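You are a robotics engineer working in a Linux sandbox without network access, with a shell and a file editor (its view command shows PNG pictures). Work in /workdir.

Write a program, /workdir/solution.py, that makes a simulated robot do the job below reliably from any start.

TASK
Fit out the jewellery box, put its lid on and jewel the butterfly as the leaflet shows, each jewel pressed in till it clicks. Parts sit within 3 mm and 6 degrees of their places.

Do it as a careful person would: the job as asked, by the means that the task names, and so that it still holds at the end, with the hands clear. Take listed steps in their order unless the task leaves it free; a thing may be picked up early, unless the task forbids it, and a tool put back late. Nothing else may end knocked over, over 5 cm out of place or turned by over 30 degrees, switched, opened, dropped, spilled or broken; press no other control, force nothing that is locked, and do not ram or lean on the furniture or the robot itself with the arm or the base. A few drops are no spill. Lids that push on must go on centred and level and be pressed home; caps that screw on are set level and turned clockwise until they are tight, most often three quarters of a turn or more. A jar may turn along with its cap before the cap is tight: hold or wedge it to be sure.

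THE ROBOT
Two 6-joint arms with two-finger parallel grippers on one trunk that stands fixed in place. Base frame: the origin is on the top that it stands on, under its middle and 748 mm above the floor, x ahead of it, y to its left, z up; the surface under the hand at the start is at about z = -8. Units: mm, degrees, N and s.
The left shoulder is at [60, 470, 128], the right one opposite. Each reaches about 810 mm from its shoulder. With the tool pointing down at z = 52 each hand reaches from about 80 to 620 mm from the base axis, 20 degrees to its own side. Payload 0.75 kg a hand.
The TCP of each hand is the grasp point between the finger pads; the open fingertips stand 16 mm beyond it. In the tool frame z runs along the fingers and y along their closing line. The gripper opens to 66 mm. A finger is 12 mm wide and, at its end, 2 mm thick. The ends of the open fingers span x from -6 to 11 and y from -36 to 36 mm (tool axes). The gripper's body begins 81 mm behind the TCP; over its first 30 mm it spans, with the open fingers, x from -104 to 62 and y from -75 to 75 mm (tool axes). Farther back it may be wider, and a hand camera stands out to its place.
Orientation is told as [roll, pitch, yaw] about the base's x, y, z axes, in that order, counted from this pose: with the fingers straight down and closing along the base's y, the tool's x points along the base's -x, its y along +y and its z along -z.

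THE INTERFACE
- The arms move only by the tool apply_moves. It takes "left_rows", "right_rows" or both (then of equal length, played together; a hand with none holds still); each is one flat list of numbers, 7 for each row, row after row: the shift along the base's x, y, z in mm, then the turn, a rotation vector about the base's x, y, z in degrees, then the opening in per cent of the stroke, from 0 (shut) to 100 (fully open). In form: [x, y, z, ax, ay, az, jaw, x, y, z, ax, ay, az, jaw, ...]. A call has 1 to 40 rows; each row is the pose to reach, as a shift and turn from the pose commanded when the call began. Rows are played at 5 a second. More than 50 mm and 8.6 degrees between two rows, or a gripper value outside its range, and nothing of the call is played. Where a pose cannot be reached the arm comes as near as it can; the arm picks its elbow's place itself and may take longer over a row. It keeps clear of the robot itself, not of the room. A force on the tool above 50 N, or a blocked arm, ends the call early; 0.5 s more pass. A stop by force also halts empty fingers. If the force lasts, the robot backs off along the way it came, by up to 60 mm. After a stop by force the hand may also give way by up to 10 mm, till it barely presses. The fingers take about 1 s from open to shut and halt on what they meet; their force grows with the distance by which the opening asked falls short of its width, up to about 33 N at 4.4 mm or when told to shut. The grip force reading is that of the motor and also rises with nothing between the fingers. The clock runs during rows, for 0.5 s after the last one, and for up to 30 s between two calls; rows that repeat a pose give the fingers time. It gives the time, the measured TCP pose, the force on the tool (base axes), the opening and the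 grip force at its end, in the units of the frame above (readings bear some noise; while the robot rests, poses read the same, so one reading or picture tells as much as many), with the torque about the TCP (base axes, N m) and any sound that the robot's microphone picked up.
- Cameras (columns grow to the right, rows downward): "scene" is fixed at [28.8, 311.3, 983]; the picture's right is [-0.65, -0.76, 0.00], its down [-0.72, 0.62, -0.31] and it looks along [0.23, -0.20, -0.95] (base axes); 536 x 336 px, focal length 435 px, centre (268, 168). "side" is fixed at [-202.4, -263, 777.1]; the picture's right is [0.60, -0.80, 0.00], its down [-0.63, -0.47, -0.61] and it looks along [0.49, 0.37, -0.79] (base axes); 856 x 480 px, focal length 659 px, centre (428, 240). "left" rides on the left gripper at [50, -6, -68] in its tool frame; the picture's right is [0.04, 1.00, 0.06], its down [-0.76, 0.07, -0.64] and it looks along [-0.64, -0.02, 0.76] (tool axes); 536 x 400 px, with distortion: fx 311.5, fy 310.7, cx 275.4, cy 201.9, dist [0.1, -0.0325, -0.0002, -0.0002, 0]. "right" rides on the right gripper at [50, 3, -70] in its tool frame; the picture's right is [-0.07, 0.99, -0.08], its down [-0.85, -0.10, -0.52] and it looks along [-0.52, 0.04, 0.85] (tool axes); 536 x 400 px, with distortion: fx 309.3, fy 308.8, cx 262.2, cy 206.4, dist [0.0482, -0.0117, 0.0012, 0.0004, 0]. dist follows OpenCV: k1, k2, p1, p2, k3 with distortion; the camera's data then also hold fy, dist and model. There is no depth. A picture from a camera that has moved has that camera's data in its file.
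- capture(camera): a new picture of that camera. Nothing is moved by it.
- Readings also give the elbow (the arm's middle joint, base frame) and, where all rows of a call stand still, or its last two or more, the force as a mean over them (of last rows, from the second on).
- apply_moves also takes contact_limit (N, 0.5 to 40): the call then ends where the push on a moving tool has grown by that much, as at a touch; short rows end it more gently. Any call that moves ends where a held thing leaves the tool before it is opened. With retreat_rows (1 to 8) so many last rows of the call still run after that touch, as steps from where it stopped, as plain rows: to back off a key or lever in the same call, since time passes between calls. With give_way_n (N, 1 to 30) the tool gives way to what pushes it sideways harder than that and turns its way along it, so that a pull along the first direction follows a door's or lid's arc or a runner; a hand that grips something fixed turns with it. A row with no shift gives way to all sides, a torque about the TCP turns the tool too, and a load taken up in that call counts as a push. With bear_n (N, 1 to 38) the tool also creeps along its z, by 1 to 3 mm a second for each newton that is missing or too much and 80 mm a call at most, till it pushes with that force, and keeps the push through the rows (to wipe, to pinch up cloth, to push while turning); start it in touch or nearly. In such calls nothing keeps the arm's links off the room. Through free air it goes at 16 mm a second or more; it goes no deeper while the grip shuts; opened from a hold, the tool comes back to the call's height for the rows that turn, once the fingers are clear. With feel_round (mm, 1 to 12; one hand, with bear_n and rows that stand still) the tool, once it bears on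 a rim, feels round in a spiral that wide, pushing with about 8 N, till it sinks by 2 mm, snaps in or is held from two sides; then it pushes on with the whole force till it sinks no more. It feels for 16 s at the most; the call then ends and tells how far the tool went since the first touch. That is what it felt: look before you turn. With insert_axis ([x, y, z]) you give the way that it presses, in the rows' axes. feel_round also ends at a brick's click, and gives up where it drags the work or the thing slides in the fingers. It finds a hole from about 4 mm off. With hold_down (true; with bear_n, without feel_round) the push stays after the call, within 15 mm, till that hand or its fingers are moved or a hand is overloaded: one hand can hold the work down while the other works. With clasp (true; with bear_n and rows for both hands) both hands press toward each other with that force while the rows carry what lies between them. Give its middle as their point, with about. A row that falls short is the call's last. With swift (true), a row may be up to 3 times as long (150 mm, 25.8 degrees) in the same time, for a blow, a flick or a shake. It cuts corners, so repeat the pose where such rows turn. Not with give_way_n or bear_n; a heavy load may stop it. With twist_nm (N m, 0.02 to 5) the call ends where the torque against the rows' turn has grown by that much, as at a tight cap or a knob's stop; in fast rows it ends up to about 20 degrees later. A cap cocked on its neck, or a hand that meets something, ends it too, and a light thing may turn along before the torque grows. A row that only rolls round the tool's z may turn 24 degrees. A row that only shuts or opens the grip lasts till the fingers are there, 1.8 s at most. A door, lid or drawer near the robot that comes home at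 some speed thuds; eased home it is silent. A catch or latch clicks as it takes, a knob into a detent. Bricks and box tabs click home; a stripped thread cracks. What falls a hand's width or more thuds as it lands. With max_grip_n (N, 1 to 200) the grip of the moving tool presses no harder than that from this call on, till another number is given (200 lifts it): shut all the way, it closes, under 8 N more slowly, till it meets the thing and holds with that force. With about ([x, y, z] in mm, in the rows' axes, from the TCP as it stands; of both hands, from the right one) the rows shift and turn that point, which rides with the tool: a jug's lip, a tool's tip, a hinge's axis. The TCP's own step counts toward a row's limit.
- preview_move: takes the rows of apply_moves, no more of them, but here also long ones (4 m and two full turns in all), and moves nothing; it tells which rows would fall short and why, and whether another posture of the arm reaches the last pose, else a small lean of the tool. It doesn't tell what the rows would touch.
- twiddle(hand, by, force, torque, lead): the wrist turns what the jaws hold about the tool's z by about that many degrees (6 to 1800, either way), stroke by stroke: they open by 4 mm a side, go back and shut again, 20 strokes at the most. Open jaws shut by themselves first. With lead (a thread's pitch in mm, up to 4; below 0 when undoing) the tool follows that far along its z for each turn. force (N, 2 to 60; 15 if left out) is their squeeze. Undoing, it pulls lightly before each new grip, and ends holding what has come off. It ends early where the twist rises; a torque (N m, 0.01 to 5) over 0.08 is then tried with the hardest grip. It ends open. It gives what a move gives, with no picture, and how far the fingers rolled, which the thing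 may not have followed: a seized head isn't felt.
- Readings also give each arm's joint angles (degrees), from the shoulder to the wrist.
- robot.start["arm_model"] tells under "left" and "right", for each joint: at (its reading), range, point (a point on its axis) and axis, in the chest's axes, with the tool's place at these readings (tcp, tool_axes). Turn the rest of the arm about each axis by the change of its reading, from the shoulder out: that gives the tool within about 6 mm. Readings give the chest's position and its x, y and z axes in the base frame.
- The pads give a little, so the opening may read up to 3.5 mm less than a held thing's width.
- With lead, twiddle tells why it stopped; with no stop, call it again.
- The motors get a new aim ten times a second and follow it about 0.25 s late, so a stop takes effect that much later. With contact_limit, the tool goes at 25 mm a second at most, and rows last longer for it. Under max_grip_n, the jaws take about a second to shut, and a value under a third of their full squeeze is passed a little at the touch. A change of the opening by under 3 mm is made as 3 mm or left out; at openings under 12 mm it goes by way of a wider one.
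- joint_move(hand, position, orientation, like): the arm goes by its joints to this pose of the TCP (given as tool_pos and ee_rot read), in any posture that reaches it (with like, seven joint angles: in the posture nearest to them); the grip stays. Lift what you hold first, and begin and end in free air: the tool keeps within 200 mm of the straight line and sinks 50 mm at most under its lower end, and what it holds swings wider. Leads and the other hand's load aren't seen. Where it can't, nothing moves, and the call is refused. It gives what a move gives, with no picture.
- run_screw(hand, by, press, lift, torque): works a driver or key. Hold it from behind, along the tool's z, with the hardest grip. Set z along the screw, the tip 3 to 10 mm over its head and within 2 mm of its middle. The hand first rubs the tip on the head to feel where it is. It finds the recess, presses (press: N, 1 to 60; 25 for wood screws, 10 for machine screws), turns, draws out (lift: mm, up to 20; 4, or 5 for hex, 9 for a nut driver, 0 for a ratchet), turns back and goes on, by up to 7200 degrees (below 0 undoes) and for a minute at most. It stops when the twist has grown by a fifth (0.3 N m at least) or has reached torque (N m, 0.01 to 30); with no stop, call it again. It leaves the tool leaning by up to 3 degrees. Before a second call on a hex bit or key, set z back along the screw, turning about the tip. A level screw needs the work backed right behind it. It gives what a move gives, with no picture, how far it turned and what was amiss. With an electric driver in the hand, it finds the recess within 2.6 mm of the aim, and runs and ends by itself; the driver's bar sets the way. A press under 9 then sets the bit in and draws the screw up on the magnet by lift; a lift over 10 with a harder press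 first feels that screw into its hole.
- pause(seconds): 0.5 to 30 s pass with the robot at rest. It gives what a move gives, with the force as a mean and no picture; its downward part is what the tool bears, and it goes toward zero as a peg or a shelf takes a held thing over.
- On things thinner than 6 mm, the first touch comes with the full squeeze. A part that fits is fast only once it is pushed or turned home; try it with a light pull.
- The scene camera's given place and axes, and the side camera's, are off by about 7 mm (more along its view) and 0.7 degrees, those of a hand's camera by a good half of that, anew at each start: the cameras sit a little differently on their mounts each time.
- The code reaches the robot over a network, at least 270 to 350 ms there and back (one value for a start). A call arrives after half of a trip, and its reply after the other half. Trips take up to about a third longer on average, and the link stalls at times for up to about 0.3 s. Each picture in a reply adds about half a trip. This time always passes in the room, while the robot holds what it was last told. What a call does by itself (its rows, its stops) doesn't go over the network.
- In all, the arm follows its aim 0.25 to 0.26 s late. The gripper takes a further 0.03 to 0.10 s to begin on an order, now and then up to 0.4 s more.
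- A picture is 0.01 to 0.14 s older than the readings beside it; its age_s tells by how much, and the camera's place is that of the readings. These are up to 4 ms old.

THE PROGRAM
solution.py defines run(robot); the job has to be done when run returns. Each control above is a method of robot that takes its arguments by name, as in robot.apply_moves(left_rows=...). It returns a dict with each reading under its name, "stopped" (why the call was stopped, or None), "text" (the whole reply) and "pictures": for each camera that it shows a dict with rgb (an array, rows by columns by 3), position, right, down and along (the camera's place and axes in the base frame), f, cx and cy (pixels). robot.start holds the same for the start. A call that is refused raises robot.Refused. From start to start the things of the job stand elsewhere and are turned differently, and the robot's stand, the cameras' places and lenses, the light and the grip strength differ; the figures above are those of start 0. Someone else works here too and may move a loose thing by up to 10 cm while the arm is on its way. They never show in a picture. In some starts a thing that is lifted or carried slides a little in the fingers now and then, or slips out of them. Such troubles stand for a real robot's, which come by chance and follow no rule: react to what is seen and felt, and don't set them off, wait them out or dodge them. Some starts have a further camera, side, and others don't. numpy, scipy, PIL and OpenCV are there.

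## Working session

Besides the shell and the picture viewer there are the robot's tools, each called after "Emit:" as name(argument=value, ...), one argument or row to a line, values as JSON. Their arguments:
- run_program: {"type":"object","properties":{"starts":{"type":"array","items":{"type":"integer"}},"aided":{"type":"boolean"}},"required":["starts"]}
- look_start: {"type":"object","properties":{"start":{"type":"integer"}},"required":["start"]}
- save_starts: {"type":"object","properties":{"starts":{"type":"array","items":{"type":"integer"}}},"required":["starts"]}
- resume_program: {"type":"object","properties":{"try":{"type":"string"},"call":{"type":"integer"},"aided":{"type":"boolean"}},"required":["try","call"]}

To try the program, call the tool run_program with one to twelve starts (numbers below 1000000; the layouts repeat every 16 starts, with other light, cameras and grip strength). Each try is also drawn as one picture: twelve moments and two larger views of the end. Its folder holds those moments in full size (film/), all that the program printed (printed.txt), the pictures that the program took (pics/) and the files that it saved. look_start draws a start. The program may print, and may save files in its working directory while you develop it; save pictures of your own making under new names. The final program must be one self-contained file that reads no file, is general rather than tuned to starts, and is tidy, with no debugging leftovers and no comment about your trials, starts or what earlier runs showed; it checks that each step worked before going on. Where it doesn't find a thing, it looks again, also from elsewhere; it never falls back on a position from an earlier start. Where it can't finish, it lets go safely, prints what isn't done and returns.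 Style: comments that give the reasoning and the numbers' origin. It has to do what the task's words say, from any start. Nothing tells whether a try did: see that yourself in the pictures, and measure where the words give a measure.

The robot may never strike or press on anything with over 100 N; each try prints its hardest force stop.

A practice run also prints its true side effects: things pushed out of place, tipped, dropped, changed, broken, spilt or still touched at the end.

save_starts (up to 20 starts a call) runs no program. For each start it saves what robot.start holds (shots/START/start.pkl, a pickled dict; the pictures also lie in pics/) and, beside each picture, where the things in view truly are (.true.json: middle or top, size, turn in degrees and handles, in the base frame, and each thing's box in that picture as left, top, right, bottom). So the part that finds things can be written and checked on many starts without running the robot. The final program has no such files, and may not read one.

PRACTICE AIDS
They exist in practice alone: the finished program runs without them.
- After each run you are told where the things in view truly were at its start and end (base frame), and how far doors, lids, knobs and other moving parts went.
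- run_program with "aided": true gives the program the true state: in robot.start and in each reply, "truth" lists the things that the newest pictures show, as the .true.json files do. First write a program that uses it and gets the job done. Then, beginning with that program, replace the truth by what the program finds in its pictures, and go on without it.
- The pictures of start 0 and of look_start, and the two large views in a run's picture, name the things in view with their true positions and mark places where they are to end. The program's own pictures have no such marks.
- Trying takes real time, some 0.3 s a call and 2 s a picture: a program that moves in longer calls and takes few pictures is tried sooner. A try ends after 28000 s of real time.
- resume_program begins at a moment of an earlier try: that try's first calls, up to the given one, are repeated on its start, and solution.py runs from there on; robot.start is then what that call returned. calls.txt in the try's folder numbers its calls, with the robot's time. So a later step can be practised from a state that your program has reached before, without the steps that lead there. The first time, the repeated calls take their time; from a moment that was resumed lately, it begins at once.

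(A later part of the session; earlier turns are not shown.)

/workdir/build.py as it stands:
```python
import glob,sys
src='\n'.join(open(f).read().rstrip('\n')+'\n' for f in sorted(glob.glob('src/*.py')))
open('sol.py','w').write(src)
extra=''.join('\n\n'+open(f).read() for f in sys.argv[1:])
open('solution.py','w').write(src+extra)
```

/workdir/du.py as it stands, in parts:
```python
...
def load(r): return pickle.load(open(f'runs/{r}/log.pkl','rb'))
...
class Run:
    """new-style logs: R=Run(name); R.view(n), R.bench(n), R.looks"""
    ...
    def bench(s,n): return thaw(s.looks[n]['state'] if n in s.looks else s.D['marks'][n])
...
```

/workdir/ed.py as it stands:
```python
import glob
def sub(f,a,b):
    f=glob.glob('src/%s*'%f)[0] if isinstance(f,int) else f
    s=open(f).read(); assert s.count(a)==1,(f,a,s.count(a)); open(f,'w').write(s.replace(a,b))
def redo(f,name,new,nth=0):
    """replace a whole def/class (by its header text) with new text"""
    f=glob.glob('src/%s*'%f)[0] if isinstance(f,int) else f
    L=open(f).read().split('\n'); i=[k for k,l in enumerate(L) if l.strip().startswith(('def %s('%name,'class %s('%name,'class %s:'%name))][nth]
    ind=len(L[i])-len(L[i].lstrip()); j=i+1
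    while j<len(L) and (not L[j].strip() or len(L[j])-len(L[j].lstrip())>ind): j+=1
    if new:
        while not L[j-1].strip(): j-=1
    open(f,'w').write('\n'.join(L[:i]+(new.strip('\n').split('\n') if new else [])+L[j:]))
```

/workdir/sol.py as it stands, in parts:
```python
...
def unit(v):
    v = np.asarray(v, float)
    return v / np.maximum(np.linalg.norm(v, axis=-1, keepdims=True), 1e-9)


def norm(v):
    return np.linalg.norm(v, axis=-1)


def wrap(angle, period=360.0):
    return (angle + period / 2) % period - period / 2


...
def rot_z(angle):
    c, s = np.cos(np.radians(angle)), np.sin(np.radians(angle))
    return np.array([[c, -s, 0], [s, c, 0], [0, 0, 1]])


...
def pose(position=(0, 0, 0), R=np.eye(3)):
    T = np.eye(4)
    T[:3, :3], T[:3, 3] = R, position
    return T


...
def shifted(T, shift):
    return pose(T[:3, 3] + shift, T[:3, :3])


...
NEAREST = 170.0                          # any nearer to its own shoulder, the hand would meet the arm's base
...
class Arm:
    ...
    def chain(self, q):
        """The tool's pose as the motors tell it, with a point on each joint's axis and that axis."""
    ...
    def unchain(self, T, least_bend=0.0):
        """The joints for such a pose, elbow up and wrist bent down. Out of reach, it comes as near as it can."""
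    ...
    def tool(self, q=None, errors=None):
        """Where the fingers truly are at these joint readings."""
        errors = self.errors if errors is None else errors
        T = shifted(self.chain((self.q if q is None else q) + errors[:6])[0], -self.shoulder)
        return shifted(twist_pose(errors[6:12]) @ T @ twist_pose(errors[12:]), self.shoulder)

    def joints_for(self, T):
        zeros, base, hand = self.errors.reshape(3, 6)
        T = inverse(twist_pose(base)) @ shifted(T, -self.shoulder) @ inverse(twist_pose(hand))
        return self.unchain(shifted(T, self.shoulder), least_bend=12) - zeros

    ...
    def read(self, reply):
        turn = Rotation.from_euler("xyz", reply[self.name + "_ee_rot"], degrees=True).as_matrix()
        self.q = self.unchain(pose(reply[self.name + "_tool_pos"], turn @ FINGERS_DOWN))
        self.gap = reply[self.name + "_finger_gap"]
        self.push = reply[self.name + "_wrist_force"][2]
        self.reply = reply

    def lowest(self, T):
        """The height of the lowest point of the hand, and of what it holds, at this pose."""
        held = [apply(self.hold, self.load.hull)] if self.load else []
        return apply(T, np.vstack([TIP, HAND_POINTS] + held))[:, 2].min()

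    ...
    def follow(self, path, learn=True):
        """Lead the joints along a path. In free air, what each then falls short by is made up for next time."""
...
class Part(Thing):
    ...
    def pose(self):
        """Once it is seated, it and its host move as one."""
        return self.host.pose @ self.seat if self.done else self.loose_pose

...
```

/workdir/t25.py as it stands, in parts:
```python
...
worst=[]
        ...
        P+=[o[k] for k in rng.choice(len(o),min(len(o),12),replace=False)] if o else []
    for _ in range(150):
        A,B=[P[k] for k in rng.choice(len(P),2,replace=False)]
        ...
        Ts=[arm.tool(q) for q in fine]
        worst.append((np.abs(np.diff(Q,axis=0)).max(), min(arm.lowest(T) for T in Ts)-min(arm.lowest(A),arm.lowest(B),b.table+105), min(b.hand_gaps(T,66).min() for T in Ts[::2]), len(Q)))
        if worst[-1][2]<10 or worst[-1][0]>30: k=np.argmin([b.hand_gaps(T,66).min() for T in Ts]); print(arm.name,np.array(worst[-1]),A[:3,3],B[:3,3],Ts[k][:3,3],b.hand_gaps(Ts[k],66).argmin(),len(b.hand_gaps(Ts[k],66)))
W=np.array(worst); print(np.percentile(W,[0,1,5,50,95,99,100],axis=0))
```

```bash
cd /workdir && cat > e4.py <<'EOF'
from ed import *
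redo(20,'swing','''
    def swing(self, *poses):
        """Long, straight moves through free air, slowing at the end. The joints of the wrist turn evenly."""
        path = [self.q]
        for end in poses:
            first, last = path[-1], self.joints_for(end)
            start, end = self.tool(first), self.tool(last)
            count = round(max(norm((end - start)[:3, 3]) / 38, norm(last - first) / 9) + 0.45)
            for share in np.arange(1, count) / count:
                q, (x, y) = first + (last - first) * share, (start + (end - start) * share)[:2, 3]
                for post in (self.shoulder, (0, 0)):       # round the front of the arm's base and of the trunk
                    x = max(x, post[0] + np.sqrt(max((NEAREST + 35) ** 2 - (y - post[1]) ** 2, 0)))
                for _ in range(3):
                    T = self.tool(q)
                    rise = (1 - share) * self.lowest(start) + share * self.lowest(end) - self.lowest(T)
                    q[:3] = self.joints_for(pose((x, y, T[2, 3] + rise), T[:3, :3]))[:3]
                path.append(q.clip(*(self.limits + (2, -2)).T))
            path += [last] * (count > 0)
        if len(path) > 1:
            self.follow(path[1:-1] + [0.25 * path[-2] + 0.75 * path[-1], path[-1]])
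''')
EOF
python3 e4.py && python3 build.py; sed -i 's/range(150)/range(400)/' t25.py
export OMP_NUM_THREADS=1; time python3 t25.py
```

```text
[[-175.  175.]
 [-104.   70.]
 [   2.  178.]
 [-175.  175.]
 [-105.  126.]
 [-175.  175.]] [[-175.  175.]
 [-104.   70.]
 [   2.  178.]
 [-175.  175.]
 [-105.  126.]
 [-175.  175.]]
left [206.97   0.    42.92  26.  ] [218.92  11.5   76.99] [337.01 590.12  77.49] [218.85  11.1  102.15] 3 6
left [247.68  -0.    65.94  28.  ] [277.03 317.5  141.8 ] [345.31 557.07  78.88] [345.31 557.07  78.88] 4 10
left [150.44   0.    59.91  29.  ] [361.89 585.37  75.52] [330.   302.39 149.83] [374.88 385.19 104.19] 5 11
left [188.95   0.    51.41  26.  ] [326.15 534.61  70.52] [191.96  20.63  76.99] [191.85  20.19  95.83] 3 6
left [46.83 -0.   54.43 45.  ] [286.82 450.09  97.29] [223.72 -29.69  70.52] [283.73 332.43 124.84] 6 11
left [335.25   0.    59.32  35.  ] [321.   559.36  77.1 ] [242.29 311.76  99.69] [321.   559.36  77.1 ] 4 8
left [98.45 -0.   58.9  28.  ] [390.67 169.15 188.57] [324.64 538.71  72.13] [324.64 538.71  72.13] 4 8
left [34.45 -0.   58.04 33.  ] [275.55 408.43 117.2 ] [241.92 318.55 105.46] [270.64 390.27 131.75] 8 11
left [102.15  -0.    58.9   32.  ] [239.36 -61.58 100.73] [324.64 538.71  72.13] [324.64 538.71  72.13] 4 8
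left [270.02   0.    89.13  27.  ] [314.82 106.76 212.35] [246.51 470.3  111.39] [246.51 470.3  111.39] 2 6
left [59.44 -0.   53.9  25.  ] [ 266.66 -109.72  115.96] [345.15 546.32  76.36] [312.43 256.66 114.45] 3 11
left [304.22   0.    46.01  24.  ] [191.96  54.36  58.29] [345.15 546.32  76.36] [191.96  54.36  58.29] 2 6
left [336.55  -0.    61.97  28.  ] [345.15 546.32  76.36] [146.85 249.32 143.46] [345.15 546.32  76.36] 4 10
left [66.74 -0.   40.91 17.  ] [332.89 515.34  58.13] [211.05 106.76 203.84] [332.89 515.34  58.13] 4 10
left [121.33  -0.    57.12  32.  ] [324.64 538.71  72.13] [211.66 -71.22 114.76] [324.64 538.71  72.13] 4 8
left [187.12  -0.    55.51  35.  ] [223.72 -29.69  70.52] [326.15 534.61  70.52] [223.72 -29.69  70.52] 2 6
left [289.27  -0.    55.51  43.  ] [223.72 -29.69  70.52] [246.51 470.3  111.39] [223.72 -29.69  70.52] 2 6
left [318.94  -0.    56.25  41.  ] [345.31 557.07  78.88] [200.5   16.6   78.37] [200.55  16.16  95.13] 3 6
left [100.63   0.    78.58  27.  ] [ 232.33 -148.06  135.88] [286.82 450.09  97.29] [286.82 450.09  97.29] 2 6
left [125.27   0.    51.44  23.  ] [191.96  20.63  76.99] [345.15 546.32  76.36] [191.87  20.24 102.15] 3 6
left [204.59   0.    63.4   28.  ] [225.39 -86.94 122.03] [337.01 590.12  77.49] [337.01 590.12  77.49] 4 10
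left [100.71  -0.    58.9   32.  ] [224.35 -63.83 107.22] [324.64 538.71  72.13] [324.64 538.71  72.13] 4 8
left [312.75  -0.    32.35  41.  ] [191.46 -11.06  78.88] [345.31 557.07  78.88] [191.41 -11.41 102.28] 3 6
left [105.55   0.    69.16  27.  ] [332.89 549.03  76.99] [224.35 -63.83 107.22] [332.89 549.03  76.99] 4 10
left [165.69  -0.    50.61  33.  ] [218.92  29.78  71.92] [324.64 538.71  72.13] [218.91  29.65 100.29] 3 6
left [50.65  0.   51.44 25.  ] [191.96  20.63  76.99] [275.55 408.43 117.2 ] [191.87  20.24 102.15] 3 6
left [166.26   0.    61.88  20.  ] [337.01 590.12  77.49] [330.   302.39 149.83] [337.01 590.12  77.49] 4 10
left [292.39   0.    46.39  31.  ] [337.01 590.12  77.49] [238.34 -40.37  57.61] [238.34 -40.37  57.61] 2 6
left [310.54  -0.    61.59  32.  ] [345.31 557.07  78.88] [146.85 249.32 143.46] [347.36 378.27 108.38] 5 11
left [92.68  0.   70.71 28.  ] [225.39 -86.94 122.03] [332.89 549.03  76.99] [332.89 549.03  76.99] 4 10
left [112.34  -2.91  89.    39.  ] [246.51 470.3  111.39] [231.73 397.44 136.01] [246.51 470.3  111.39] 2 6
left [84.18 -0.   40.91 25.  ] [207.11  54.66  58.13] [332.89 515.34  58.13] [207.11  54.66  58.13] 2 6
left [78.63  0.   59.84 24.  ] [288.3  434.53 102.59] [223.92 -17.28  74.48] [223.92 -17.28  74.48] 2 6
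left [148.17   0.    70.4   27.  ] [337.28 571.    80.06] [225.39 -86.94 122.03] [337.28 571.    80.06] 4 10
left [274.33  -0.    57.35  43.  ] [345.31 557.07  78.88] [223.72 -29.69  70.52] [223.72 -29.69  70.52] 2 6
left [160.21   0.    33.49  28.  ] [348.04 568.61  79.7 ] [191.96  54.36  58.29] [400.75 403.19  89.89] 2 13
left [160.43   0.    55.51  30.  ] [326.15 534.61  70.52] [ 207.07 -127.66  137.71] [326.15 534.61  70.52] 4 10
left [168.94   0.    56.51  26.  ] [211.66 -71.22 114.76] [361.89 585.37  75.52] [377.41 402.46 107.08] 2 11
left [335.31  -0.    64.5   15.  ] [345.31 557.07  78.88] [275.55 408.43 117.2 ] [345.31 557.07  78.88] 4 10
left [145.47   0.    59.91  27.  ] [361.89 585.37  75.52] [277.03 317.5  141.8 ] [361.89 585.37  75.52] 4 10
left [278.38   0.    59.32  30.  ] [321.   559.36  77.1 ] [314.82 106.76 212.35] [321.   559.36  77.1 ] 4 8
left [304.72  -0.    63.97  33.  ] [214.78 -48.45  94.77] [246.51 470.3  111.39] [215.19 -31.11 114.26] 3 6
left [71.48  4.48 70.61 23.  ] [275.55 408.43 117.2 ] [ 207.07 -127.66  137.71] [261.11 311.95 133.45] 6 11
left [30.06 -0.   62.83 25.  ] [214.78 -48.45  94.77] [297.31 425.1   97.03] [227.76  27.45 114.23] 3 6
left [ 8.78  0.    8.46 34.  ] [191.46 -11.06  78.88] [211.05 106.76 203.84] [204.34  18.55 136.22] 3 6
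left [306.44   0.    32.33  41.  ] [246.51 470.3  111.39] [191.46 -11.06  78.88] [191.4  -11.45  96.42] 3 6
left [260.93  -0.    50.61  35.  ] [218.92  29.78  71.92] [321.   559.36  77.1 ] [218.91  29.65 100.29] 3 6
left [247.1    0.    54.61  33.  ] [361.89 585.37  75.52] [ 266.66 -109.72  115.96] [311.11 218.88 114.32] 3 11
left [108.65   0.    42.92  23.  ] [218.92  11.5   76.99] [345.15 546.32  76.36] [218.85  11.1  102.15] 3 6
left [334.62   0.    68.76  35.  ] [337.28 571.    80.06] [146.85 249.32 143.46] [411.45 405.84 131.69] 2 11
left [102.86   0.    57.36  24.  ] [314.82 106.76 212.35] [326.15 534.61  70.52] [326.15 534.61  70.52] 4 10
left [32.25  0.   55.51 17.  ] [326.15 534.61  70.52] [246.51 470.3  111.39] [326.15 534.61  70.52] 4 10
left [66.52  0.   60.07 30.  ] [286.82 450.09  97.29] [219.2  -6.6  77.5] [280.87 321.21 128.17] 6 11
left [298.03  -0.    71.45  23.  ] [320.85 206.03 208.25] [348.04 568.61  79.7 ] [348.04 568.61  79.7 ] 4 10
left [245.88  -0.    57.12  27.  ] [324.64 538.71  72.13] [273.12 394.42 118.89] [324.64 538.71  72.13] 4 8
left [274.33  -0.    55.51  43.  ] [223.72 -29.69  70.52] [345.31 557.07  78.88] [223.72 -29.69  70.52] 2 6
left [90.33 -0.   59.93 27.  ] [201.63  26.02  75.75] [286.82 450.09  97.29] [201.63  26.02  75.75] 2 6
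left [112.34  -2.91  89.    39.  ] [246.51 470.3  111.39] [231.73 397.44 136.01] [246.51 470.3  111.39] 2 6
left [47.92 -0.   43.16 22.  ] [ 207.07 -127.66  137.71] [332.89 515.34  58.13] [332.89 515.34  58.13] 4 10
left [91.53 -0.   61.97 25.  ] [345.15 546.32  76.36] [199.39 111.55 200.49] [345.15 546.32  76.36] 4 10
left [159.41  -0.    64.75  29.  ] [348.04 568.61  79.7 ] [ 207.07 -127.66  137.71] [368.9  399.76 115.41] 2 11
left [84.21 -0.   64.65 30.  ] [288.3  434.53 102.59] [214.78 -48.45  94.77] [214.78 -48.45 113.77] 3 6
left [219.86   0.    61.88  24.  ] [337.01 590.12  77.49] [308.1   86.61 208.25] [337.01 590.12  77.49] 4 10
left [51.12  0.17 68.61 24.  ] [211.66 -71.22 114.76] [275.55 408.43 117.2 ] [260.99 322.28 128.68] 6 11
left [164.62  -0.    52.98  28.  ] [242.29 311.76  99.69] [345.31 557.07  78.88] [357.05 392.32 103.76] 2 11
left [30.12  0.   42.91 21.  ] [297.31 425.1   97.03] [218.92  11.5   76.99] [218.84  11.05  95.83] 3 6
left [171.67  -0.    45.7   36.  ] [200.5   16.6   78.37] [348.04 568.61  79.7 ] [370.65 368.56 101.53] 2 11
left [312.75  -0.    32.33  41.  ] [345.31 557.07  78.88] [191.46 -11.06  78.88] [191.4  -11.45  96.42] 3 6
left [155.    0.   70.4  28. ] [337.28 571.    80.06] [231.73 397.44 136.01] [337.28 571.    80.06] 4 10
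left [281.81   0.    60.74  32.  ] [211.66 -71.22 114.76] [321.   559.36  77.1 ] [321.   559.36  77.1 ] 4 8
left [304.38   0.    37.92  33.  ] [246.51 470.3  111.39] [ 159.64 -110.5   127.76] [ 159.64 -110.5   127.76] 3 6
left [44.03 -0.   60.77 32.  ] [219.2  -6.6  77.5] [345.31 557.07  78.88] [219.2  -6.6  77.5] 2 6
left [223.06   0.    38.28  36.  ] [337.28 571.    80.06] [ 159.64 -110.5   127.76] [ 159.64 -110.5   127.76] 3 6
left [108.65   0.    42.92  23.  ] [218.92  11.5   76.99] [345.15 546.32  76.36] [218.85  11.1  102.15] 3 6
left [170.35   0.    46.01  27.  ] [191.96  54.36  58.29] [326.15 534.61  70.52] [191.96  54.36  58.29] 2 6
left [83.63  0.   51.41 29.  ] [286.82 450.09  97.29] [191.96  20.63  76.99] [191.85  20.19  95.83] 3 6
left [38.27  0.   43.99 41.  ] [238.34 -40.37  57.61] [275.55 408.43 117.2 ] [238.34 -40.37  57.61] 2 6
left [224.45   0.    32.35  27.  ] [191.46 -11.06  78.88] [337.28 571.    80.06] [191.41 -11.41 102.28] 3 6
left [89.65  0.   56.7  25.  ] [223.92 -17.28  74.48] [286.82 450.09  97.29] [223.92 -17.28  74.48] 2 6
left [159.3   -0.    55.51  38.  ] [223.72 -29.69  70.52] [324.64 538.71  72.13] [223.72 -29.69  70.52] 2 6
left [53.3   0.   81.14 37.  ] [308.1   86.61 208.25] [288.3  434.53 102.59] [288.3  434.53 102.59] 2 6
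left [283.19   0.    82.46  33.  ] [239.36 -61.58 100.73] [246.51 470.3  111.39] [239.36 -61.58 100.73] 2 6
left [105.15   0.    77.22  26.  ] [286.82 450.09  97.29] [ 207.07 -127.66  137.71] [286.82 450.09  97.29] 2 6
left [54.9   4.48 38.53 25.  ] [158.08 -96.48 122.03] [275.55 408.43 117.2 ] [158.08 -96.48 122.03] 3 6
left [146.07  -0.    64.28  36.  ] [241.92 318.55 105.46] [345.31 557.07  78.88] [367.97 412.88 106.86] 2 11
left [227.14  -0.    57.12  34.  ] [324.64 538.71  72.13] [266.25 100.2  213.32] [324.64 538.71  72.13] 4 8
left [174.16   0.    29.22  41.  ] [200.5   16.6   78.37] [361.89 585.37  75.52] [375.1  347.17  86.04] 2 16
left [188.03  -0.    63.28  28.  ] [241.39 -89.46 118.89] [348.04 568.61  79.7 ] [292.88 231.89 116.28] 3 11
left [308.14   0.    77.85  31.  ] [199.39 111.55 200.49] [246.51 470.3  111.39] [199.39 111.55 200.49] 3 6
left [91.53 -0.   61.97 25.  ] [345.15 546.32  76.36] [199.39 111.55 200.49] [345.15 546.32  76.36] 4 10
left [42.49 -0.   43.16 23.  ] [ 232.33 -148.06  135.88] [332.89 515.34  58.13] [332.89 515.34  58.13] 4 10
left [336.55  -0.    63.4   28.  ] [146.85 249.32 143.46] [345.15 546.32  76.36] [345.15 546.32  76.36] 4 10
left [135.8   -0.    48.65  33.  ] [370.2  544.36  69.63] [231.73 397.44 136.01] [370.2  544.36  69.63] 2 10
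left [102.15  -0.    58.9   32.  ] [239.36 -61.58 100.73] [324.64 538.71  72.13] [324.64 538.71  72.13] 4 8
left [105.15   0.    77.22  26.  ] [286.82 450.09  97.29] [ 207.07 -127.66  137.71] [286.82 450.09  97.29] 2 6
left [190.95   0.    65.71  25.  ] [400.29 190.56 179.05] [332.89 549.03  76.99] [365.31 391.09 115.78] 2 11
left [286.09   0.    89.13  34.  ] [ 232.33 -148.06  135.88] [246.51 470.3  111.39] [246.51 470.3  111.39] 2 6
left [181.63  -0.    57.35  35.  ] [332.89 549.03  76.99] [223.72 -29.69  70.52] [223.72 -29.69  70.52] 2 6
left [167.8    0.    57.36  26.  ] [268.22 362.41 115.96] [326.15 534.61  70.52] [326.15 534.61  70.52] 4 10
left [181.63  -0.    55.51  35.  ] [223.72 -29.69  70.52] [332.89 549.03  76.99] [223.72 -29.69  70.52] 2 6
left [330.29   0.    70.71  33.  ] [146.85 249.32 143.46] [332.89 549.03  76.99] [332.89 549.03  76.99] 4 10
left [140.58  -0.    50.04  39.  ] [200.5   16.6   78.37] [370.2  544.36  69.63] [370.2  544.36  69.63] 2 10
left [272.87  -0.    50.61  34.  ] [218.92  29.78  71.92] [345.31 557.07  78.88] [218.91  29.65 100.29] 3 6
left [179.48  -0.    50.61  29.  ] [218.92  29.78  71.92] [348.04 568.61  79.7 ] [218.91  29.65 100.29] 3 6
left [188.95   0.    51.41  26.  ] [326.15 534.61  70.52] [191.96  20.63  76.99] [191.85  20.19  95.83] 3 6
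left [31.55 -0.   43.16 16.  ] [370.2  544.36  69.63] [332.89 515.34  58.13] [332.89 515.34  58.13] 4 10
left [49.22  4.48 67.06 27.  ] [225.39 -86.94 122.03] [275.55 408.43 117.2 ] [268.35 322.25 137.03] 6 11
left [154.52   0.    61.88  21.  ] [337.01 590.12  77.49] [273.12 394.42 118.89] [337.01 590.12  77.49] 4 10
left [333.15   0.    55.51  30.  ] [326.15 534.61  70.52] [146.85 249.32 143.46] [326.15 534.61  70.52] 4 10
left [39.89 -0.   65.94 25.  ] [314.82 106.76 212.35] [345.31 557.07  78.88] [345.31 557.07  78.88] 4 10
left [61.22 -0.   56.25 43.  ] [288.3  434.53 102.59] [200.5   16.6   78.37] [200.55  16.16  95.13] 3 6
left [335.31  -0.    64.5   15.  ] [345.31 557.07  78.88] [275.55 408.43 117.2 ] [345.31 557.07  78.88] 4 10
left [40.87 -0.   78.25 20.  ] [242.29 311.76  99.69] [288.3  434.53 102.59] [242.29 311.76  99.69] 2 6
left [93.25  0.   36.38 38.  ] [ 159.64 -110.5   127.76] [337.01 590.12  77.49] [ 159.64 -110.5   127.76] 3 6
left [242.84  -0.84  89.13  33.  ] [225.39 -86.94 122.03] [246.51 470.3  111.39] [246.51 470.3  111.39] 2 6
left [328.04  -3.13  89.13  32.  ] [273.12 394.42 118.89] [246.51 470.3  111.39] [246.51 470.3  111.39] 2 6
left [197.43   0.    47.01  27.  ] [239.36 -61.58 100.73] [337.01 590.12  77.49] [370.18 385.03 102.2 ] 2 11
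left [176.61   0.    56.7   32.  ] [223.92 -17.28  74.48] [332.89 549.03  76.99] [223.92 -17.28  74.48] 2 6
left [130.89   0.    70.4   21.  ] [337.28 571.    80.06] [268.22 362.41 115.96] [353.41 405.06 105.39] 2 11
left [39.25  0.   80.25 34.  ] [288.3  434.53 102.59] [400.29 190.56 179.05] [288.3  434.53 102.59] 2 6
left [275.78   0.    60.74  37.  ] [266.25 100.2  213.32] [321.   559.36  77.1 ] [321.   559.36  77.1 ] 4 8
left [120.11   0.    70.4   38.  ] [337.28 571.    80.06] [ 232.33 -148.06  135.88] [337.28 571.    80.06] 4 10
left [217.88   0.    62.52  26.  ] [337.28 571.    80.06] [277.03 317.5  141.8 ] [341.66 330.89 113.17] 5 11
left [154.89  -0.    36.38  24.  ] [ 159.64 -110.5   127.76] [370.2  544.36  69.63] [ 159.64 -110.5   127.76] 3 6
left [308.14   0.    78.07  31.  ] [246.51 470.3  111.39] [199.39 111.55 200.49] [199.39 111.55 200.49] 3 6
left [292.39   0.    59.91  31.  ] [361.89 585.37  75.52] [273.12 394.42 118.89] [361.89 585.37  75.52] 4 10
left [208.94   0.    61.88  40.  ] [337.01 590.12  77.49] [ 232.33 -148.06  135.88] [337.01 590.12  77.49] 4 10
left [336.44  -0.    61.97  22.  ] [345.15 546.32  76.36] [241.92 318.55 105.46] [345.15 546.32  76.36] 4 10
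left [93.67 -0.   43.2  31.  ] [286.82 450.09  97.29] [207.11  54.66  58.13] [207.11  54.66  58.13] 2 6
left [166.94  -0.    32.35  36.  ] [191.46 -11.06  78.88] [324.64 538.71  72.13] [191.41 -11.41 102.28] 3 6
left [300.11   0.    62.35  27.  ] [201.56 352.49 131.35] [337.01 590.12  77.49] [337.01 590.12  77.49] 4 10
left [304.72  -0.    63.97  33.  ] [214.78 -48.45  94.77] [246.51 470.3  111.39] [215.19 -31.11 114.26] 3 6
left [172.35  -0.    38.97  33.  ] [218.92  29.78  71.92] [361.89 585.37  75.52] [391.14 399.53  96.59] 2 11
left [171.52   0.    42.91  25.  ] [337.28 571.    80.06] [218.92  11.5   76.99] [218.84  11.05  95.83] 3 6
left [80.47 -0.   58.9  32.  ] [308.1   86.61 208.25] [324.64 538.71  72.13] [324.64 538.71  72.13] 4 8
right [ 8.57  0.   -1.86 26.  ] [143.62 107.4  159.17] [ 200.91 -151.82   74.88] [186.9  -84.23 125.77] 3 6
right [ 8.49 12.15 -0.51 33.  ] [198.79 -44.91 126.47] [207.77  42.77 126.98] [203.02 -28.16 127.26] 3 6
right [ 8.49 12.15 -0.51 33.  ] [207.77  42.77 126.98] [198.79 -44.91 126.47] [203.02 -28.16 127.26] 3 6
right [ 7.18 14.36  7.88 23.  ] [198.79 -44.91 126.47] [274.75  73.99 199.86] [207.25 -31.68 135.31] 3 6
right [ 6.94 -0.    5.1  15.  ] [ 192.19 -132.14   72.33] [198.79 -44.91 126.47] [197.   -70.87 123.55] 3 6
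right [ 7.44 -0.    2.58 18.  ] [198.79 -44.91 126.47] [ 186.44 -128.81   70.56] [195.76 -66.16 124.13] 3 6
right [ 7.44 -0.    2.58 18.  ] [198.79 -44.91 126.47] [ 186.44 -128.81   70.56] [195.76 -66.16 124.13] 3 6
[[  4.47  -3.13  -1.86   5.  ]
 [  4.79  -0.    16.24   7.  ]
 [  5.6   -0.    25.45   9.  ]
 [  8.34   0.    53.58  21.  ]
 [227.92  25.6   97.06  36.05]
 [330.32  64.3  123.73  42.  ]
 [336.55  94.05 146.56  45.  ]]
real	0m19.932s
user	0m19.447s
sys	0m0.057s
```

```bash
cd /workdir && cat > e4.py <<'EOF'
from ed import *
redo(20,'swing','''
    def swing(self, *poses):
        """Long moves through free air that slow at the end. The wrist goes straight while its joints turn evenly."""
        def wrist(q):
            return (self.chain(q)[1][-1] - self.shoulder) * (1, 1, 0)

        path = [self.q]
        for T in poses:
            first, last = path[-1], self.joints_for(T)
            start, end, near, far = self.tool(first), self.tool(last), norm(wrist(first)), norm(wrist(last))
            sweep = np.radians(np.clip(abs(last[0] - first[0]), 1, 150))
            count = round(max(norm((end - start)[:3, 3]) / 38, norm(last - first) / 9) + 0.45)
            for share in np.arange(1, count) / count:
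                q = first + (last - first) * share
                chord = np.sin(sweep) / (np.sin((1 - share) * sweep) / near + np.sin(share * sweep) / far)
                for _ in range(2):
                    inward = unit(wrist(q)) * max(chord, min(near, far, NEAREST)) - wrist(q)
                    rise = (1 - share) * self.lowest(start) + share * self.lowest(end) - self.lowest(self.tool(q))
                    q[1:3] = self.unchain(shifted(self.chain(q)[0], inward + Z * rise), least_bend=12)[1:3]
                path.append(q.clip(*(self.limits + (2, -2)).T))
            path += [last] * (count > 0)
        if len(path) > 1:
            self.follow(path[1:-1] + [0.25 * path[-2] + 0.75 * path[-1], path[-1]])
''')
EOF
python3 e4.py && python3 build.py
export OMP_NUM_THREADS=1; python3 t25.py | tail -18
```

```text
left [35.21 -0.   39.09 31.  ] [286.82 450.09  97.29] [207.11  54.66  58.13] [350.37 305.39  99.03] 5 11
left [66.11 -0.   32.35 36.  ] [191.46 -11.06  78.88] [324.64 538.71  72.13] [191.41 -11.41 102.28] 3 6
left [41.55 -0.   45.37 33.  ] [214.78 -48.45  94.77] [246.51 470.3  111.39] [409.07 312.04 111.9 ] 5 11
left [30.95 -0.   50.64 33.  ] [218.92  29.78  71.92] [361.89 585.37  75.52] [218.93  29.67 107.39] 3 6
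left [55.55  0.   42.91 25.  ] [337.28 571.    80.06] [218.92  11.5   76.99] [218.84  11.05  95.83] 3 6
left [49.02 -0.   58.89 32.  ] [308.1   86.61 208.25] [324.64 538.71  72.13] [324.64 538.71  72.13] 4 8
right [ 8.57  0.    6.18 26.  ] [143.62 107.4  159.17] [ 200.91 -151.82   74.88] [173.14   5.37 146.29] 3 6
right [ 8.49 12.15  3.33 33.  ] [198.79 -44.91 126.47] [207.77  42.77 126.98] [201.28 -43.82 127.16] 3 6
right [ 8.49 12.15  2.9  33.  ] [207.77  42.77 126.98] [198.79 -44.91 126.47] [201.28 -43.82 127.16] 3 6
right [ 7.44 -0.    9.43 18.  ] [198.79 -44.91 126.47] [ 186.44 -128.81   70.56] [204.22 -64.37 123.92] 3 6
right [ 7.44 -0.    9.43 18.  ] [198.79 -44.91 126.47] [ 186.44 -128.81   70.56] [204.22 -64.37 123.92] 3 6
[[  4.47  -0.     2.9    5.  ]
 [  4.7   -0.    11.98   7.  ]
 [  5.83  -0.    25.08   9.  ]
 [  8.5    0.    52.38  21.  ]
 [ 56.73  25.6   97.08  36.05]
 [ 81.11  64.3  123.74  42.  ]
 [ 94.69  94.05 146.56  45.  ]]
```

```bash
cd /workdir && cat > e4.py <<'EOF'
from ed import *
redo(20,'swing','''
    def swing(self, *poses):
        """Long moves through free air, slowing at the end. Shoulder and elbow flatten the other joints' arc."""
        def wrist(q):
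            return (self.chain(q)[1][-1] - self.shoulder) * (1, 1, 0)

        path = [self.q]
        for T in poses:
            first, last = path[-1], self.joints_for(T)
            start, end = self.tool(first), self.tool(last)
            least = min(norm(wrist(first)), norm(wrist(last)), NEAREST)
            count = round(max(norm((end - start)[:3, 3]) / 38, norm(last - first) / 9) + 0.45)
            for share in np.arange(1, count) / count:
                q, reach = blend(first, last, share), max(norm(blend(wrist(first), wrist(last), share)), least)
                for _ in range(2):
                    shift = rot_z(self.side * q[0]) @ X * reach - wrist(q)
                    shift[2] = blend(self.lowest(start), self.lowest(end), share) - self.lowest(self.tool(q))
                    q[1:3] = self.unchain(shifted(self.chain(q)[0], shift), least_bend=12)[1:3]
                path.append(q.clip(*(self.limits + (2, -2)).T))
            path += [last] * (count > 0)
        if len(path) > 1:
            self.follow(path[1:-1] + [blend(*path[-2:], 0.75), path[-1]])
''')
sub(10,'''def wrap(angle''','''def blend(a, b, share):
    return a + (b - a) * share


def wrap(angle''')
EOF
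python3 e4.py && python3 build.py
export OMP_NUM_THREADS=1; python3 t25.py | tail -14
```

```text
left [ 8.94  0.   -5.93 33.  ] [225.39 -86.94 122.03] [246.51 470.3  111.39] [542.84 315.76 120.49] 9 11
left [ 7.68  7.36 -1.29 30.  ] [201.56 352.49 131.35] [158.08 -96.48 122.03] [150.03 -10.97 123.73] 3 6
left [ 8.52  0.    8.99 27.  ] [191.96  54.36  58.29] [191.46 -11.06  78.88] [195.42  16.91 113.89] 3 6
right [ 8.49 12.15  1.89 33.  ] [198.79 -44.91 126.47] [207.77  42.77 126.98] [202.74 -37.67 127.08] 3 6
right [ 8.49 12.15  1.84 33.  ] [207.77  42.77 126.98] [198.79 -44.91 126.47] [202.74 -37.67 127.08] 3 6
right [ 7.44 -0.    8.38 18.  ] [198.79 -44.91 126.47] [ 186.44 -128.81   70.56] [205.15 -60.61 123.9 ] 3 6
right [ 7.44 -0.    8.38 18.  ] [198.79 -44.91 126.47] [ 186.44 -128.81   70.56] [205.15 -60.61 123.9 ] 3 6
[[  4.47  -0.    -5.93   5.  ]
 [  4.57  -0.     6.31   7.  ]
 [  5.49  -0.    25.08   9.  ]
 [  7.81   0.    50.64  21.  ]
 [ 10.06  25.6   89.81  36.05]
 [ 13.44  64.3  123.74  42.  ]
 [ 20.88  94.05 146.56  45.  ]]
```

View /workdir/start0/pics/000_side.png

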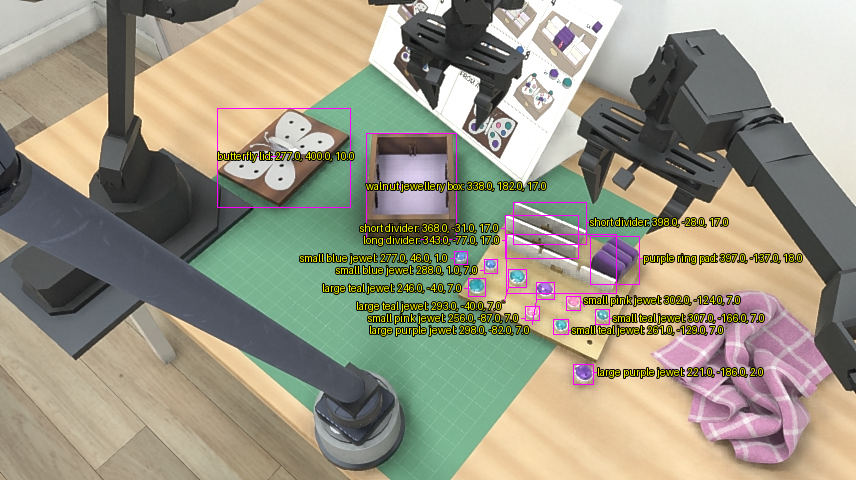

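```bash
cd /workdir; python3 - <<'EOF'
import json,glob
for s in range(0,16,3):
    for f in glob.glob(f'shots/{s}/pics/*scene*.true.json'):
        d=json.load(open(f)); d=d if isinstance(d,list) else d.get('things',d)
        print([ {k:t[k] for k in t if k in('name','centre','size','foot_top_z')} for t in d if not any(w in t['name'] for w in ('jewel','divider','pad','lid'))])
EOF
```

```text
[]
[]
[]
[]
[]
[]
```

```bash
cd /workdir && cat > e4.py <<'EOF'
from ed import *
redo(20,'swing','''
    def swing(self, *poses):
        """Long moves through free air, slowing at the end. Shoulder and elbow flatten the other joints' arc."""
        def reaches(q):
            T, points, _ = self.chain(q)
            return ([T[:3, 3], points[-1]] - self.shoulder) @ rot_z(self.side * q[0]) @ X

        path = [self.q]
        for T in poses:
            first, last = path[-1], self.joints_for(T)
            start, end = self.tool(first), self.tool(last)
            count = round(max(norm((end - start)[:3, 3]) / 38, norm(last - first) / 9) + 0.45)
            for share in np.arange(1, count) / count:
                q, straight = blend(first, last, share), blend(start, end, share)[:3, 3] - self.shoulder
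                # Neither fingers nor wrist come nearer to the arm's base than they are at the ends.
                wanted = np.minimum(reaches(first), reaches(last)).clip((norm(straight[:2]), 0))
                for _ in range(2):
                    shift = rot_z(self.side * q[0]) @ X * (wanted - reaches(q)).max()
                    shift[2] = blend(self.lowest(start), self.lowest(end), share) - self.lowest(self.tool(q))
                    q[1:3] = self.unchain(shifted(self.chain(q)[0], shift), least_bend=12)[1:3]
                path.append(q.clip(*(self.limits + (2, -2)).T))
            path += [last] * (count > 0)
        if len(path) > 1:
            self.follow(path[1:-1] + [blend(*path[-2:], 0.75), path[-1]])
''')
EOF
python3 e4.py && python3 build.py; sed -i 's/, len(Q)))/, max(T[0,3] for T in Ts)))/; s/if worst\[-1\]\[2\]<10 or/if worst[-1][3]>470 or worst[-1][2]<0 or/' t25.py
export OMP_NUM_THREADS=1; python3 t25.py | tail -14
```

```text
left [ 41.69  -0.   -68.82 660.04] [214.78 -48.45  94.77] [246.51 470.3  111.39] [651.1  441.49 114.82] 4 6
left [ 38.11  -0.    -9.72 572.58] [218.92  29.78  71.92] [361.89 585.37  75.52] [571.57 434.83 114.64] 6 8
left [ 51.5    0.    13.43 563.98] [337.28 571.    80.06] [218.92  11.5   76.99] [559.17 450.8  114.5 ] 6 8
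left [ 71.82  -0.   -24.95 623.55] [308.1   86.61 208.25] [324.64 538.71  72.13] [623.29 395.69 171.09] 4 6
left [ 51.5    0.    59.32 419.37] [321.   559.36  77.1 ] [337.01 590.12  77.49] [321.   559.36  77.1 ] 4 8
right [  8.75  10.95  -1.98 218.53] [198.79 -44.91 126.47] [207.77  42.77 126.98] [210.03  -3.25 125.47] 3 6
right [  8.49  10.95  -1.98 218.53] [207.77  42.77 126.98] [198.79 -44.91 126.47] [210.03  -3.25 125.47] 3 6
[[   4.97   -4.82 -137.06  161.15]
 [   5.57   -0.    -92.08  191.01]
 [   6.67   -0.    -66.77  210.66]
 [  10.28    0.     44.86  344.59]
 [  71.82   22.92   83.59  609.29]
 [  84.12   64.27  123.72  659.94]
 [  84.12   94.05  151.9   725.66]]
```

```bash
cd /workdir && cat > e4.py <<'EOF'
from ed import *
sub(20,'''                    q[1:3] = self.unchain(shifted(self.chain(q)[0], shift), least_bend=12)[1:3]
''','''                    _, shoulder, elbow, *_ = self.unchain(shifted(self.chain(q)[0], shift), least_bend=12) - q
                    q = q + (0, shoulder, elbow, 0, -(shoulder + elbow) * np.cos(np.radians(q[3])), 0)
''')
EOF
python3 e4.py && python3 build.py
export OMP_NUM_THREADS=1; python3 t25.py | tail -14
```

```text
left [ 34.12  -0.   -58.74 657.2 ] [214.78 -48.45  94.77] [246.51 470.3  111.39] [648.73 440.79 114.82] 4 6
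left [ 38.47  -0.    -3.7  572.73] [218.92  29.78  71.92] [361.89 585.37  75.52] [571.83 434.86 114.76] 6 8
left [ 44.55   0.    32.21 564.75] [337.28 571.    80.06] [218.92  11.5   76.99] [560.16 460.84 114.39] 6 8
left [ 55.38  -0.    -7.62 622.36] [308.1   86.61 208.25] [324.64 538.71  72.13] [622.36 382.27 172.97] 4 6
left [ 47.28   0.    59.32 419.42] [321.   559.36  77.1 ] [337.01 590.12  77.49] [321.   559.36  77.1 ] 4 8
right [ 10.51  12.15  -1.4  220.27] [198.79 -44.91 126.47] [207.77  42.77 126.98] [211.63  -1.85 126.65] 3 6
right [ 14.01  12.15  -1.22 220.27] [207.77  42.77 126.98] [198.79 -44.91 126.47] [211.63  -1.85 126.65] 3 6
[[   5.34   -2.95 -113.32  161.84]
 [   6.84   -0.    -71.15  191.46]
 [   7.89   -0.    -45.13  211.05]
 [  14.52    0.     45.54  344.6 ]
 [  57.25   25.6    83.54  606.64]
 [  71.68   64.3   123.72  650.82]
 [  71.68   94.05  145.56  716.13]]
```

```bash
cd /workdir && cp t25.py t26.py && python3 - <<'EOF'
s=open('/workdir/t26.py').read()
s=s.replace("        if worst[-1][3]>470","        if worst[-1][3]>640: print(arm.shoulder,arm.upper,arm.fore,arm.hand); print(np.c_[Q,[arm.tool(q)[:3,3] for q in Q]][::2].round()); raise SystemExit\n        if 0 and worst[-1][3]>470").replace("or worst[-1][2]<0 or worst[-1][0]>30","")
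open('/workdir/t26.py','w').write(s)
EOF
python3 t26.py | tail -30
```

```text
[[-175.  175.]
 [-104.   70.]
 [   2.  178.]
 [-175.  175.]
 [-105.  126.]
 [-175.  175.]] [[-175.  175.]
 [-104.   70.]
 [   2.  178.]
 [-175.  175.]
 [-105.  126.]
 [-175.  175.]]
[ 60.  470.1 128. ] 305.8621584962743 300.0099165027716 199.7186771436262
[[  54.   -1.  101.    7.   92.  -90.  391.  169.  189.]
 [  39.   20.   73.    8.   97.  -85.  532.  111.  182.]
 [  24.   14.   82.    8.   92.  -80.  597.  196.  176.]
 [   9.    9.   90.    8.   88.  -75.  636.  289.  170.]
 [  -6.    5.   97.    9.   85.  -70.  650.  383.  164.]
 [ -21.    1.  103.    9.   81.  -65.  641.  473.  158.]
 [ -36.   -2.  109.   10.   79.  -60.  613.  553.  152.]
 [ -51.   -5.  113.   10.   76.  -55.  569.  620.  146.]
 [ -66.   -8.  117.   11.   73.  -50.  513.  673.  139.]
 [ -81.  -10.  121.   11.   71.  -45.  449.  712.  133.]
 [ -96.  -12.  124.   12.   69.  -40.  381.  735.  127.]
 [-112.  -12.  126.   12.   66.  -35.  310.  743.  121.]
 [-127.  -66.  155.   13.   88.  -30.  325.  539.  115.]
 [-126.  -51.  155.   13.   74.  -32.  307.  580.   98.]]
```

```bash
cd /workdir && python3 - <<'EOF'
from du import *; from sol import *
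R=Run('018_start36'); n=max(R.looks); b=R.bench(n); a=b.left
print(a.side,a.errors)
for q in ([54,-1,101,7,92,-90],[-6,5,97,9,85,-70],[-127,-66,155,13,88,-30]):
    q=np.array(q,float); print(a.chain(q)[0][:3,3],a.tool(q)[:3,3],a.joints_for(a.tool(q)))
EOF
cat t26.py | tail -22
```

```text
-1.0 [ 14.26  -0.11  -0.09   1.47   0.07  -2.26 242.33  -2.49   0.34  -0.14   0.21  -0.04   1.14   0.17  -0.5    0.16   0.13   0.02]
[221.66 206.21 183.01] [390.57 170.25 185.77] [ 54.  -1. 101.   7.  92. -90.]
[416.42 476.27 163.46] [648.93 381.83 165.05] [ -6.   5.  97.   9.  85. -70.]
[ 59.46 545.43 115.35] [324.51 541.54 117.52] [-127.  -66.  155.   13.   88.  -30.]
from du import *; from sol import *
R=Run('018_start36'); n=max(R.looks); b=R.bench(n); print(b.left.limits, b.right.limits)
import itertools
rng=np.random.default_rng(0)
worst=[]
for arm in b.arms:
    P=[]
    for p in [(280,150),(200,400),(340,570),(200,-150),(340,-300),(200,0)]:
        o=[T for T,q in b.viewpoints(arm,np.array([*p,0.]),rng.choice([160,220,300])) if b.hand_gaps(T,66).min()>20]
        P+=[o[k] for k in rng.choice(len(o),min(len(o),12),replace=False)] if o else []
    for _ in range(400):
        A,B=[P[k] for k in rng.choice(len(P),2,replace=False)]
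        arm.q=arm.joints_for(A); got=[]
        arm.follow=lambda path,learn=True: got.extend(path)
        arm.swing(b.lifted(arm,A),b.lifted(arm,B),B)
        Q=np.array([arm.q]+got); fine=np.vstack([np.linspace(a,c,4) for a,c in zip(Q[:-1],Q[1:])])
        Ts=[arm.tool(q) for q in fine]
        worst.append((np.abs(np.diff(Q,axis=0)).max(), min(arm.lowest(T) for T in Ts)-min(arm.lowest(A),arm.lowest(B),b.table+105), min(b.hand_gaps(T,66).min() for T in Ts[::2]), max(T[0,3] for T in Ts)))
        if worst[-1][3]>640: print(arm.shoulder,arm.upper,arm.fore,arm.hand); print(np.c_[Q,[arm.tool(q)[:3,3] for q in Q]][::2].round()); raise SystemExit
        if 0 and worst[-1][3]>470 : k=np.argmin([b.hand_gaps(T,66).min() for T in Ts]); print(arm.name,np.array(worst[-1]),A[:3,3],B[:3,3],Ts[k][:3,3],b.hand_gaps(Ts[k],66).argmin(),len(b.hand_gaps(Ts[k],66)))
W=np.array(worst); print(np.percentile(W,[0,1,5,50,95,99,100],axis=0))
```

```bash
cd /workdir && head -c 1800 runs/018_start36/notes.txt; python3 - <<'EOF'
from du import *; from sol import *
np.set_printoptions(precision=1)
R=Run('018_start36')
ns=sorted(R.looks)
for n,m in zip(ns[:40],ns[1:]):
    l=R.looks[n]; b=R.bench(m)
    if 'calibrate' not in l['tag']: continue
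    t=[(x['name'][:6],x['centre'][:2],x['yaw']) for x in l['truth'] or [] if 'box' in x['name'] or 'lid' in x['name']]
    print(n,l['h'],l['tag'][:2],t,'| box',None if b.box.pose is None else b.box.pose[:2,3],b.left.errors[[0,6,7]],b.right.errors[[0,6,7]])
EOF
```

```text
72 178s find_clasp [0. 2. 0. 0. 0. 2. 0. 2. 0. 0. 2. 2. 0. 2. 2. 2. 2. 2. 2.]
72 178s table -6.17 [ 14.3  -0.1  -0.1   1.5   0.1  -2.3 242.3  -2.5   0.3  -0.1   0.2  -0.    1.1   0.2  -0.5   0.2   0.1   0. ] [-13.3   0.2  -0.4  -4.5  -1.2   3.3  -0.3  32.3   0.3  -0.5  -0.1  -0.    0.5  -0.3  -0.9  -0.2   0.3   0. ] [466.8 265.2  -6.2] y162 t0 TRUE walnut je [271 318  18] y177 t0
72 178s MARK calibrated
81 199s MARK end
3 left ['calibrate', 'run'] [('walnut', [271.0, 318.0], 177.0), ('butter', [224.0, 609.0], 105.0)] | box None [0. 0. 0.] [0. 0. 0.]
5 left ['calibrate', 'run'] [('walnut', [271.0, 318.0], 177.0), ('butter', [224.0, 609.0], 105.0)] | box None [0. 0. 0.] [0. 0. 0.]
7 left ['calibrate', 'run'] [('walnut', [271.0, 318.0], 177.0), ('butter', [224.0, 609.0], 105.0)] | box None [0. 0. 0.] [0. 0. 0.]
10 right ['calibrate', 'run'] [('walnut', [271.0, 318.0], 177.0), ('butter', [224.0, 609.0], 105.0)] | box None [0. 0. 0.] [0. 0. 0.]
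12 right ['calibrate', 'run'] [('walnut', [271.0, 318.0], 177.0), ('butter', [224.0, 609.0], 105.0)] | box None [0. 0. 0.] [0. 0. 0.]
14 right ['calibrate', 'run'] [('walnut', [271.0, 318.0], 177.0), ('butter', [224.0, 609.0], 105.0)] | box None [0. 0. 0.] [0. 0. 0.]
17 left ['look_at', 'calibrate'] [('walnut', [271.0, 318.0], 177.0), ('butter', [224.0, 609.0], 105.0)] | box [268.9 329.2] [0. 0. 0.] [0. 0. 0.]
19 left ['look_at', 'calibrate'] [('walnut', [271.0, 318.0], 177.0), ('butter', [224.0, 609.0], 105.0)] | box [268.9 329.2] [0. 0. 0.] [0. 0. 0.]
21 left ['look_at', 'calibrate'] [('walnut', [271.0, 318.0], 177.0), ('butter', [224.0, 609.0], 105.0)] | box [268.9 329.2] [0. 0. 0.] [0. 0. 0.]
23 left ['look_at', 'calibrate'] [('walnut', [271.0, 318.0], 177.0), ('butter', [224.0, 609.0], 105.0)] | box [268.9 329.2] [0. 0. 0.] [0. 0. 0.]
25 left ['circle', 'calibrate'] [('walnut', [271.0, 318.0], 177.0), ('butter', [224.0, 609.0], 105.0)] | box [268.9 329.2] [0. 0. 0.] [0. 0. 0.]
27 left ['circle', 'calibrate'] [('walnut', [271.0, 318.0], 177.0), ('butter', [224.0, 609.0], 105.0)] | box [268.9 329.2] [0. 0. 0.] [0. 0. 0.]
29 left ['circle', 'calibrate'] [('walnut', [271.0, 318.0], 177.0), ('butter', [224.0, 609.0], 105.0)] | box [268.9 329.2] [0. 0. 0.] [0. 0. 0.]
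31 left ['circle', 'calibrate'] [('walnut', [271.0, 318.0], 177.0), ('butter', [224.0, 609.0], 105.0)] | box [268.9 329.2] [0. 0. 0.] [0. 0. 0.]
33 left ['circle', 'calibrate'] [('walnut', [271.0, 318.0], 177.0), ('butter', [224.0, 609.0], 105.0)] | box [268.9 329.2] [0. 0. 0.] [0. 0. 0.]
35 left ['circle', 'calibrate'] [('walnut', [271.0, 318.0], 177.0), ('butter', [224.0, 609.0], 105.0)] | box [268.9 329.2] [0. 0. 0.] [0. 0. 0.]
37 left ['circle', 'calibrate'] [('walnut', [271.0, 318.0], 177.0), ('butter', [224.0, 609.0], 105.0)] | box [265.2 320. ] [0. 0. 0.] [0. 0. 0.]
39 left ['circle', 'calibrate'] [('walnut', [271.0, 318.0], 177.0), ('butter', [224.0, 609.0], 105.0)] | box [275.8 317.4] [0. 0. 0.] [0. 0. 0.]
41 left ['circle', 'calibrate'] [('walnut', [271.0, 318.0], 177.0), ('butter', [224.0, 609.0], 105.0)] | box [275.7 321.2] [0. 0. 0.] [0. 0. 0.]
43 left ['circle', 'calibrate'] [('walnut', [271.0, 318.0], 177.0), ('butter', [224.0, 609.0], 105.0)] | box [277.3 325. ] [0. 0. 0.] [0. 0. 0.]
45 left ['circle', 'calibrate'] [('walnut', [271.0, 318.0], 177.0), ('butter', [224.0, 609.0], 105.0)] | box [273.1 324.3] [0. 0. 0.] [0. 0. 0.]
47 left ['circle', 'calibrate'] [('walnut', [271.0, 318.0], 177.0), ('butter', [224.0, 609.0], 105.0)] | box [271.5 322.6] [0. 0. 0.] [0. 0. 0.]
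49 left ['circle', 'calibrate'] [('walnut', [271.0, 318.0], 177.0), ('butter', [224.0, 609.0], 105.0)] | box [264.5 321.1] [0. 0. 0.] [0. 0. 0.]
51 left ['circle', 'calibrate'] [('walnut', [271.0, 318.0], 177.0), ('butter', [224.0, 609.0], 105.0)] | box [269.6 315. ] [-0.  0.  0.] [0. 0. 0.]
54 right ['circle', 'calibrate'] [('walnut', [271.0, 318.0], 177.0), ('butter', [224.0, 609.0], 105.0)] | box [241.1 305.3] [-0.  0.  0.] [0. 0. 0.]
56 right ['circle', 'calibrate'] [('walnut', [271.0, 318.0], 177.0), ('butter', [224.0, 609.0], 105.0)] | box [263.9 305.8] [-0.  0.  0.] [0. 0. 0.]
58 right ['circle', 'calibrate'] [('walnut', [271.0, 318.0], 177.0), ('butter', [224.0, 609.0], 105.0)] | box [240.7 313.1] [-0.  0.  0.] [0. 0. 0.]
60 right ['circle', 'calibrate'] [('walnut', [271.0, 318.0], 177.0), ('butter', [224.0, 609.0], 105.0)] | box [230.1 350.4] [-0.  0.  0.] [0. 0. 0.]
62 right ['circle', 'calibrate'] [('walnut', [271.0, 318.0], 177.0), ('butter', [224.0, 609.0], 105.0)] | box [242.5 305.3] [-0.  0.  0.] [0. 0. 0.]
64 right ['circle', 'calibrate'] [('walnut', [271.0, 318.0], 177.0), ('butter', [224.0, 609.0], 105.0)] | box [245.1 315.6] [-0.  0.  0.] [0. 0. 0.]
66 right ['circle', 'calibrate'] [('walnut', [271.0, 318.0], 177.0), ('butter', [224.0, 609.0], 105.0)] | box [255.4 313.1] [-0.  0.  0.] [0. 0. 0.]
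68 right ['circle', 'calibrate'] [('walnut', [271.0, 318.0], 177.0), ('butter', [224.0, 609.0], 105.0)] | box [246.9 304.1] [-0.  0.  0.] [0. 0. 0.]
70 right ['circle', 'calibrate'] [('walnut', [271.0, 318.0], 177.0), ('butter', [224.0, 609.0], 105.0)] | box [255.2 310.6] [-0.  0.  0.] [0. 0. 0.]
72 right ['circle', 'calibrate'] [('walnut', [271.0, 318.0], 177.0), ('butter', [224.0, 609.0], 105.0)] | box [466.8 265.2] [ 14.3 242.3  -2.5] [-13.3  -0.3  32.3]
```

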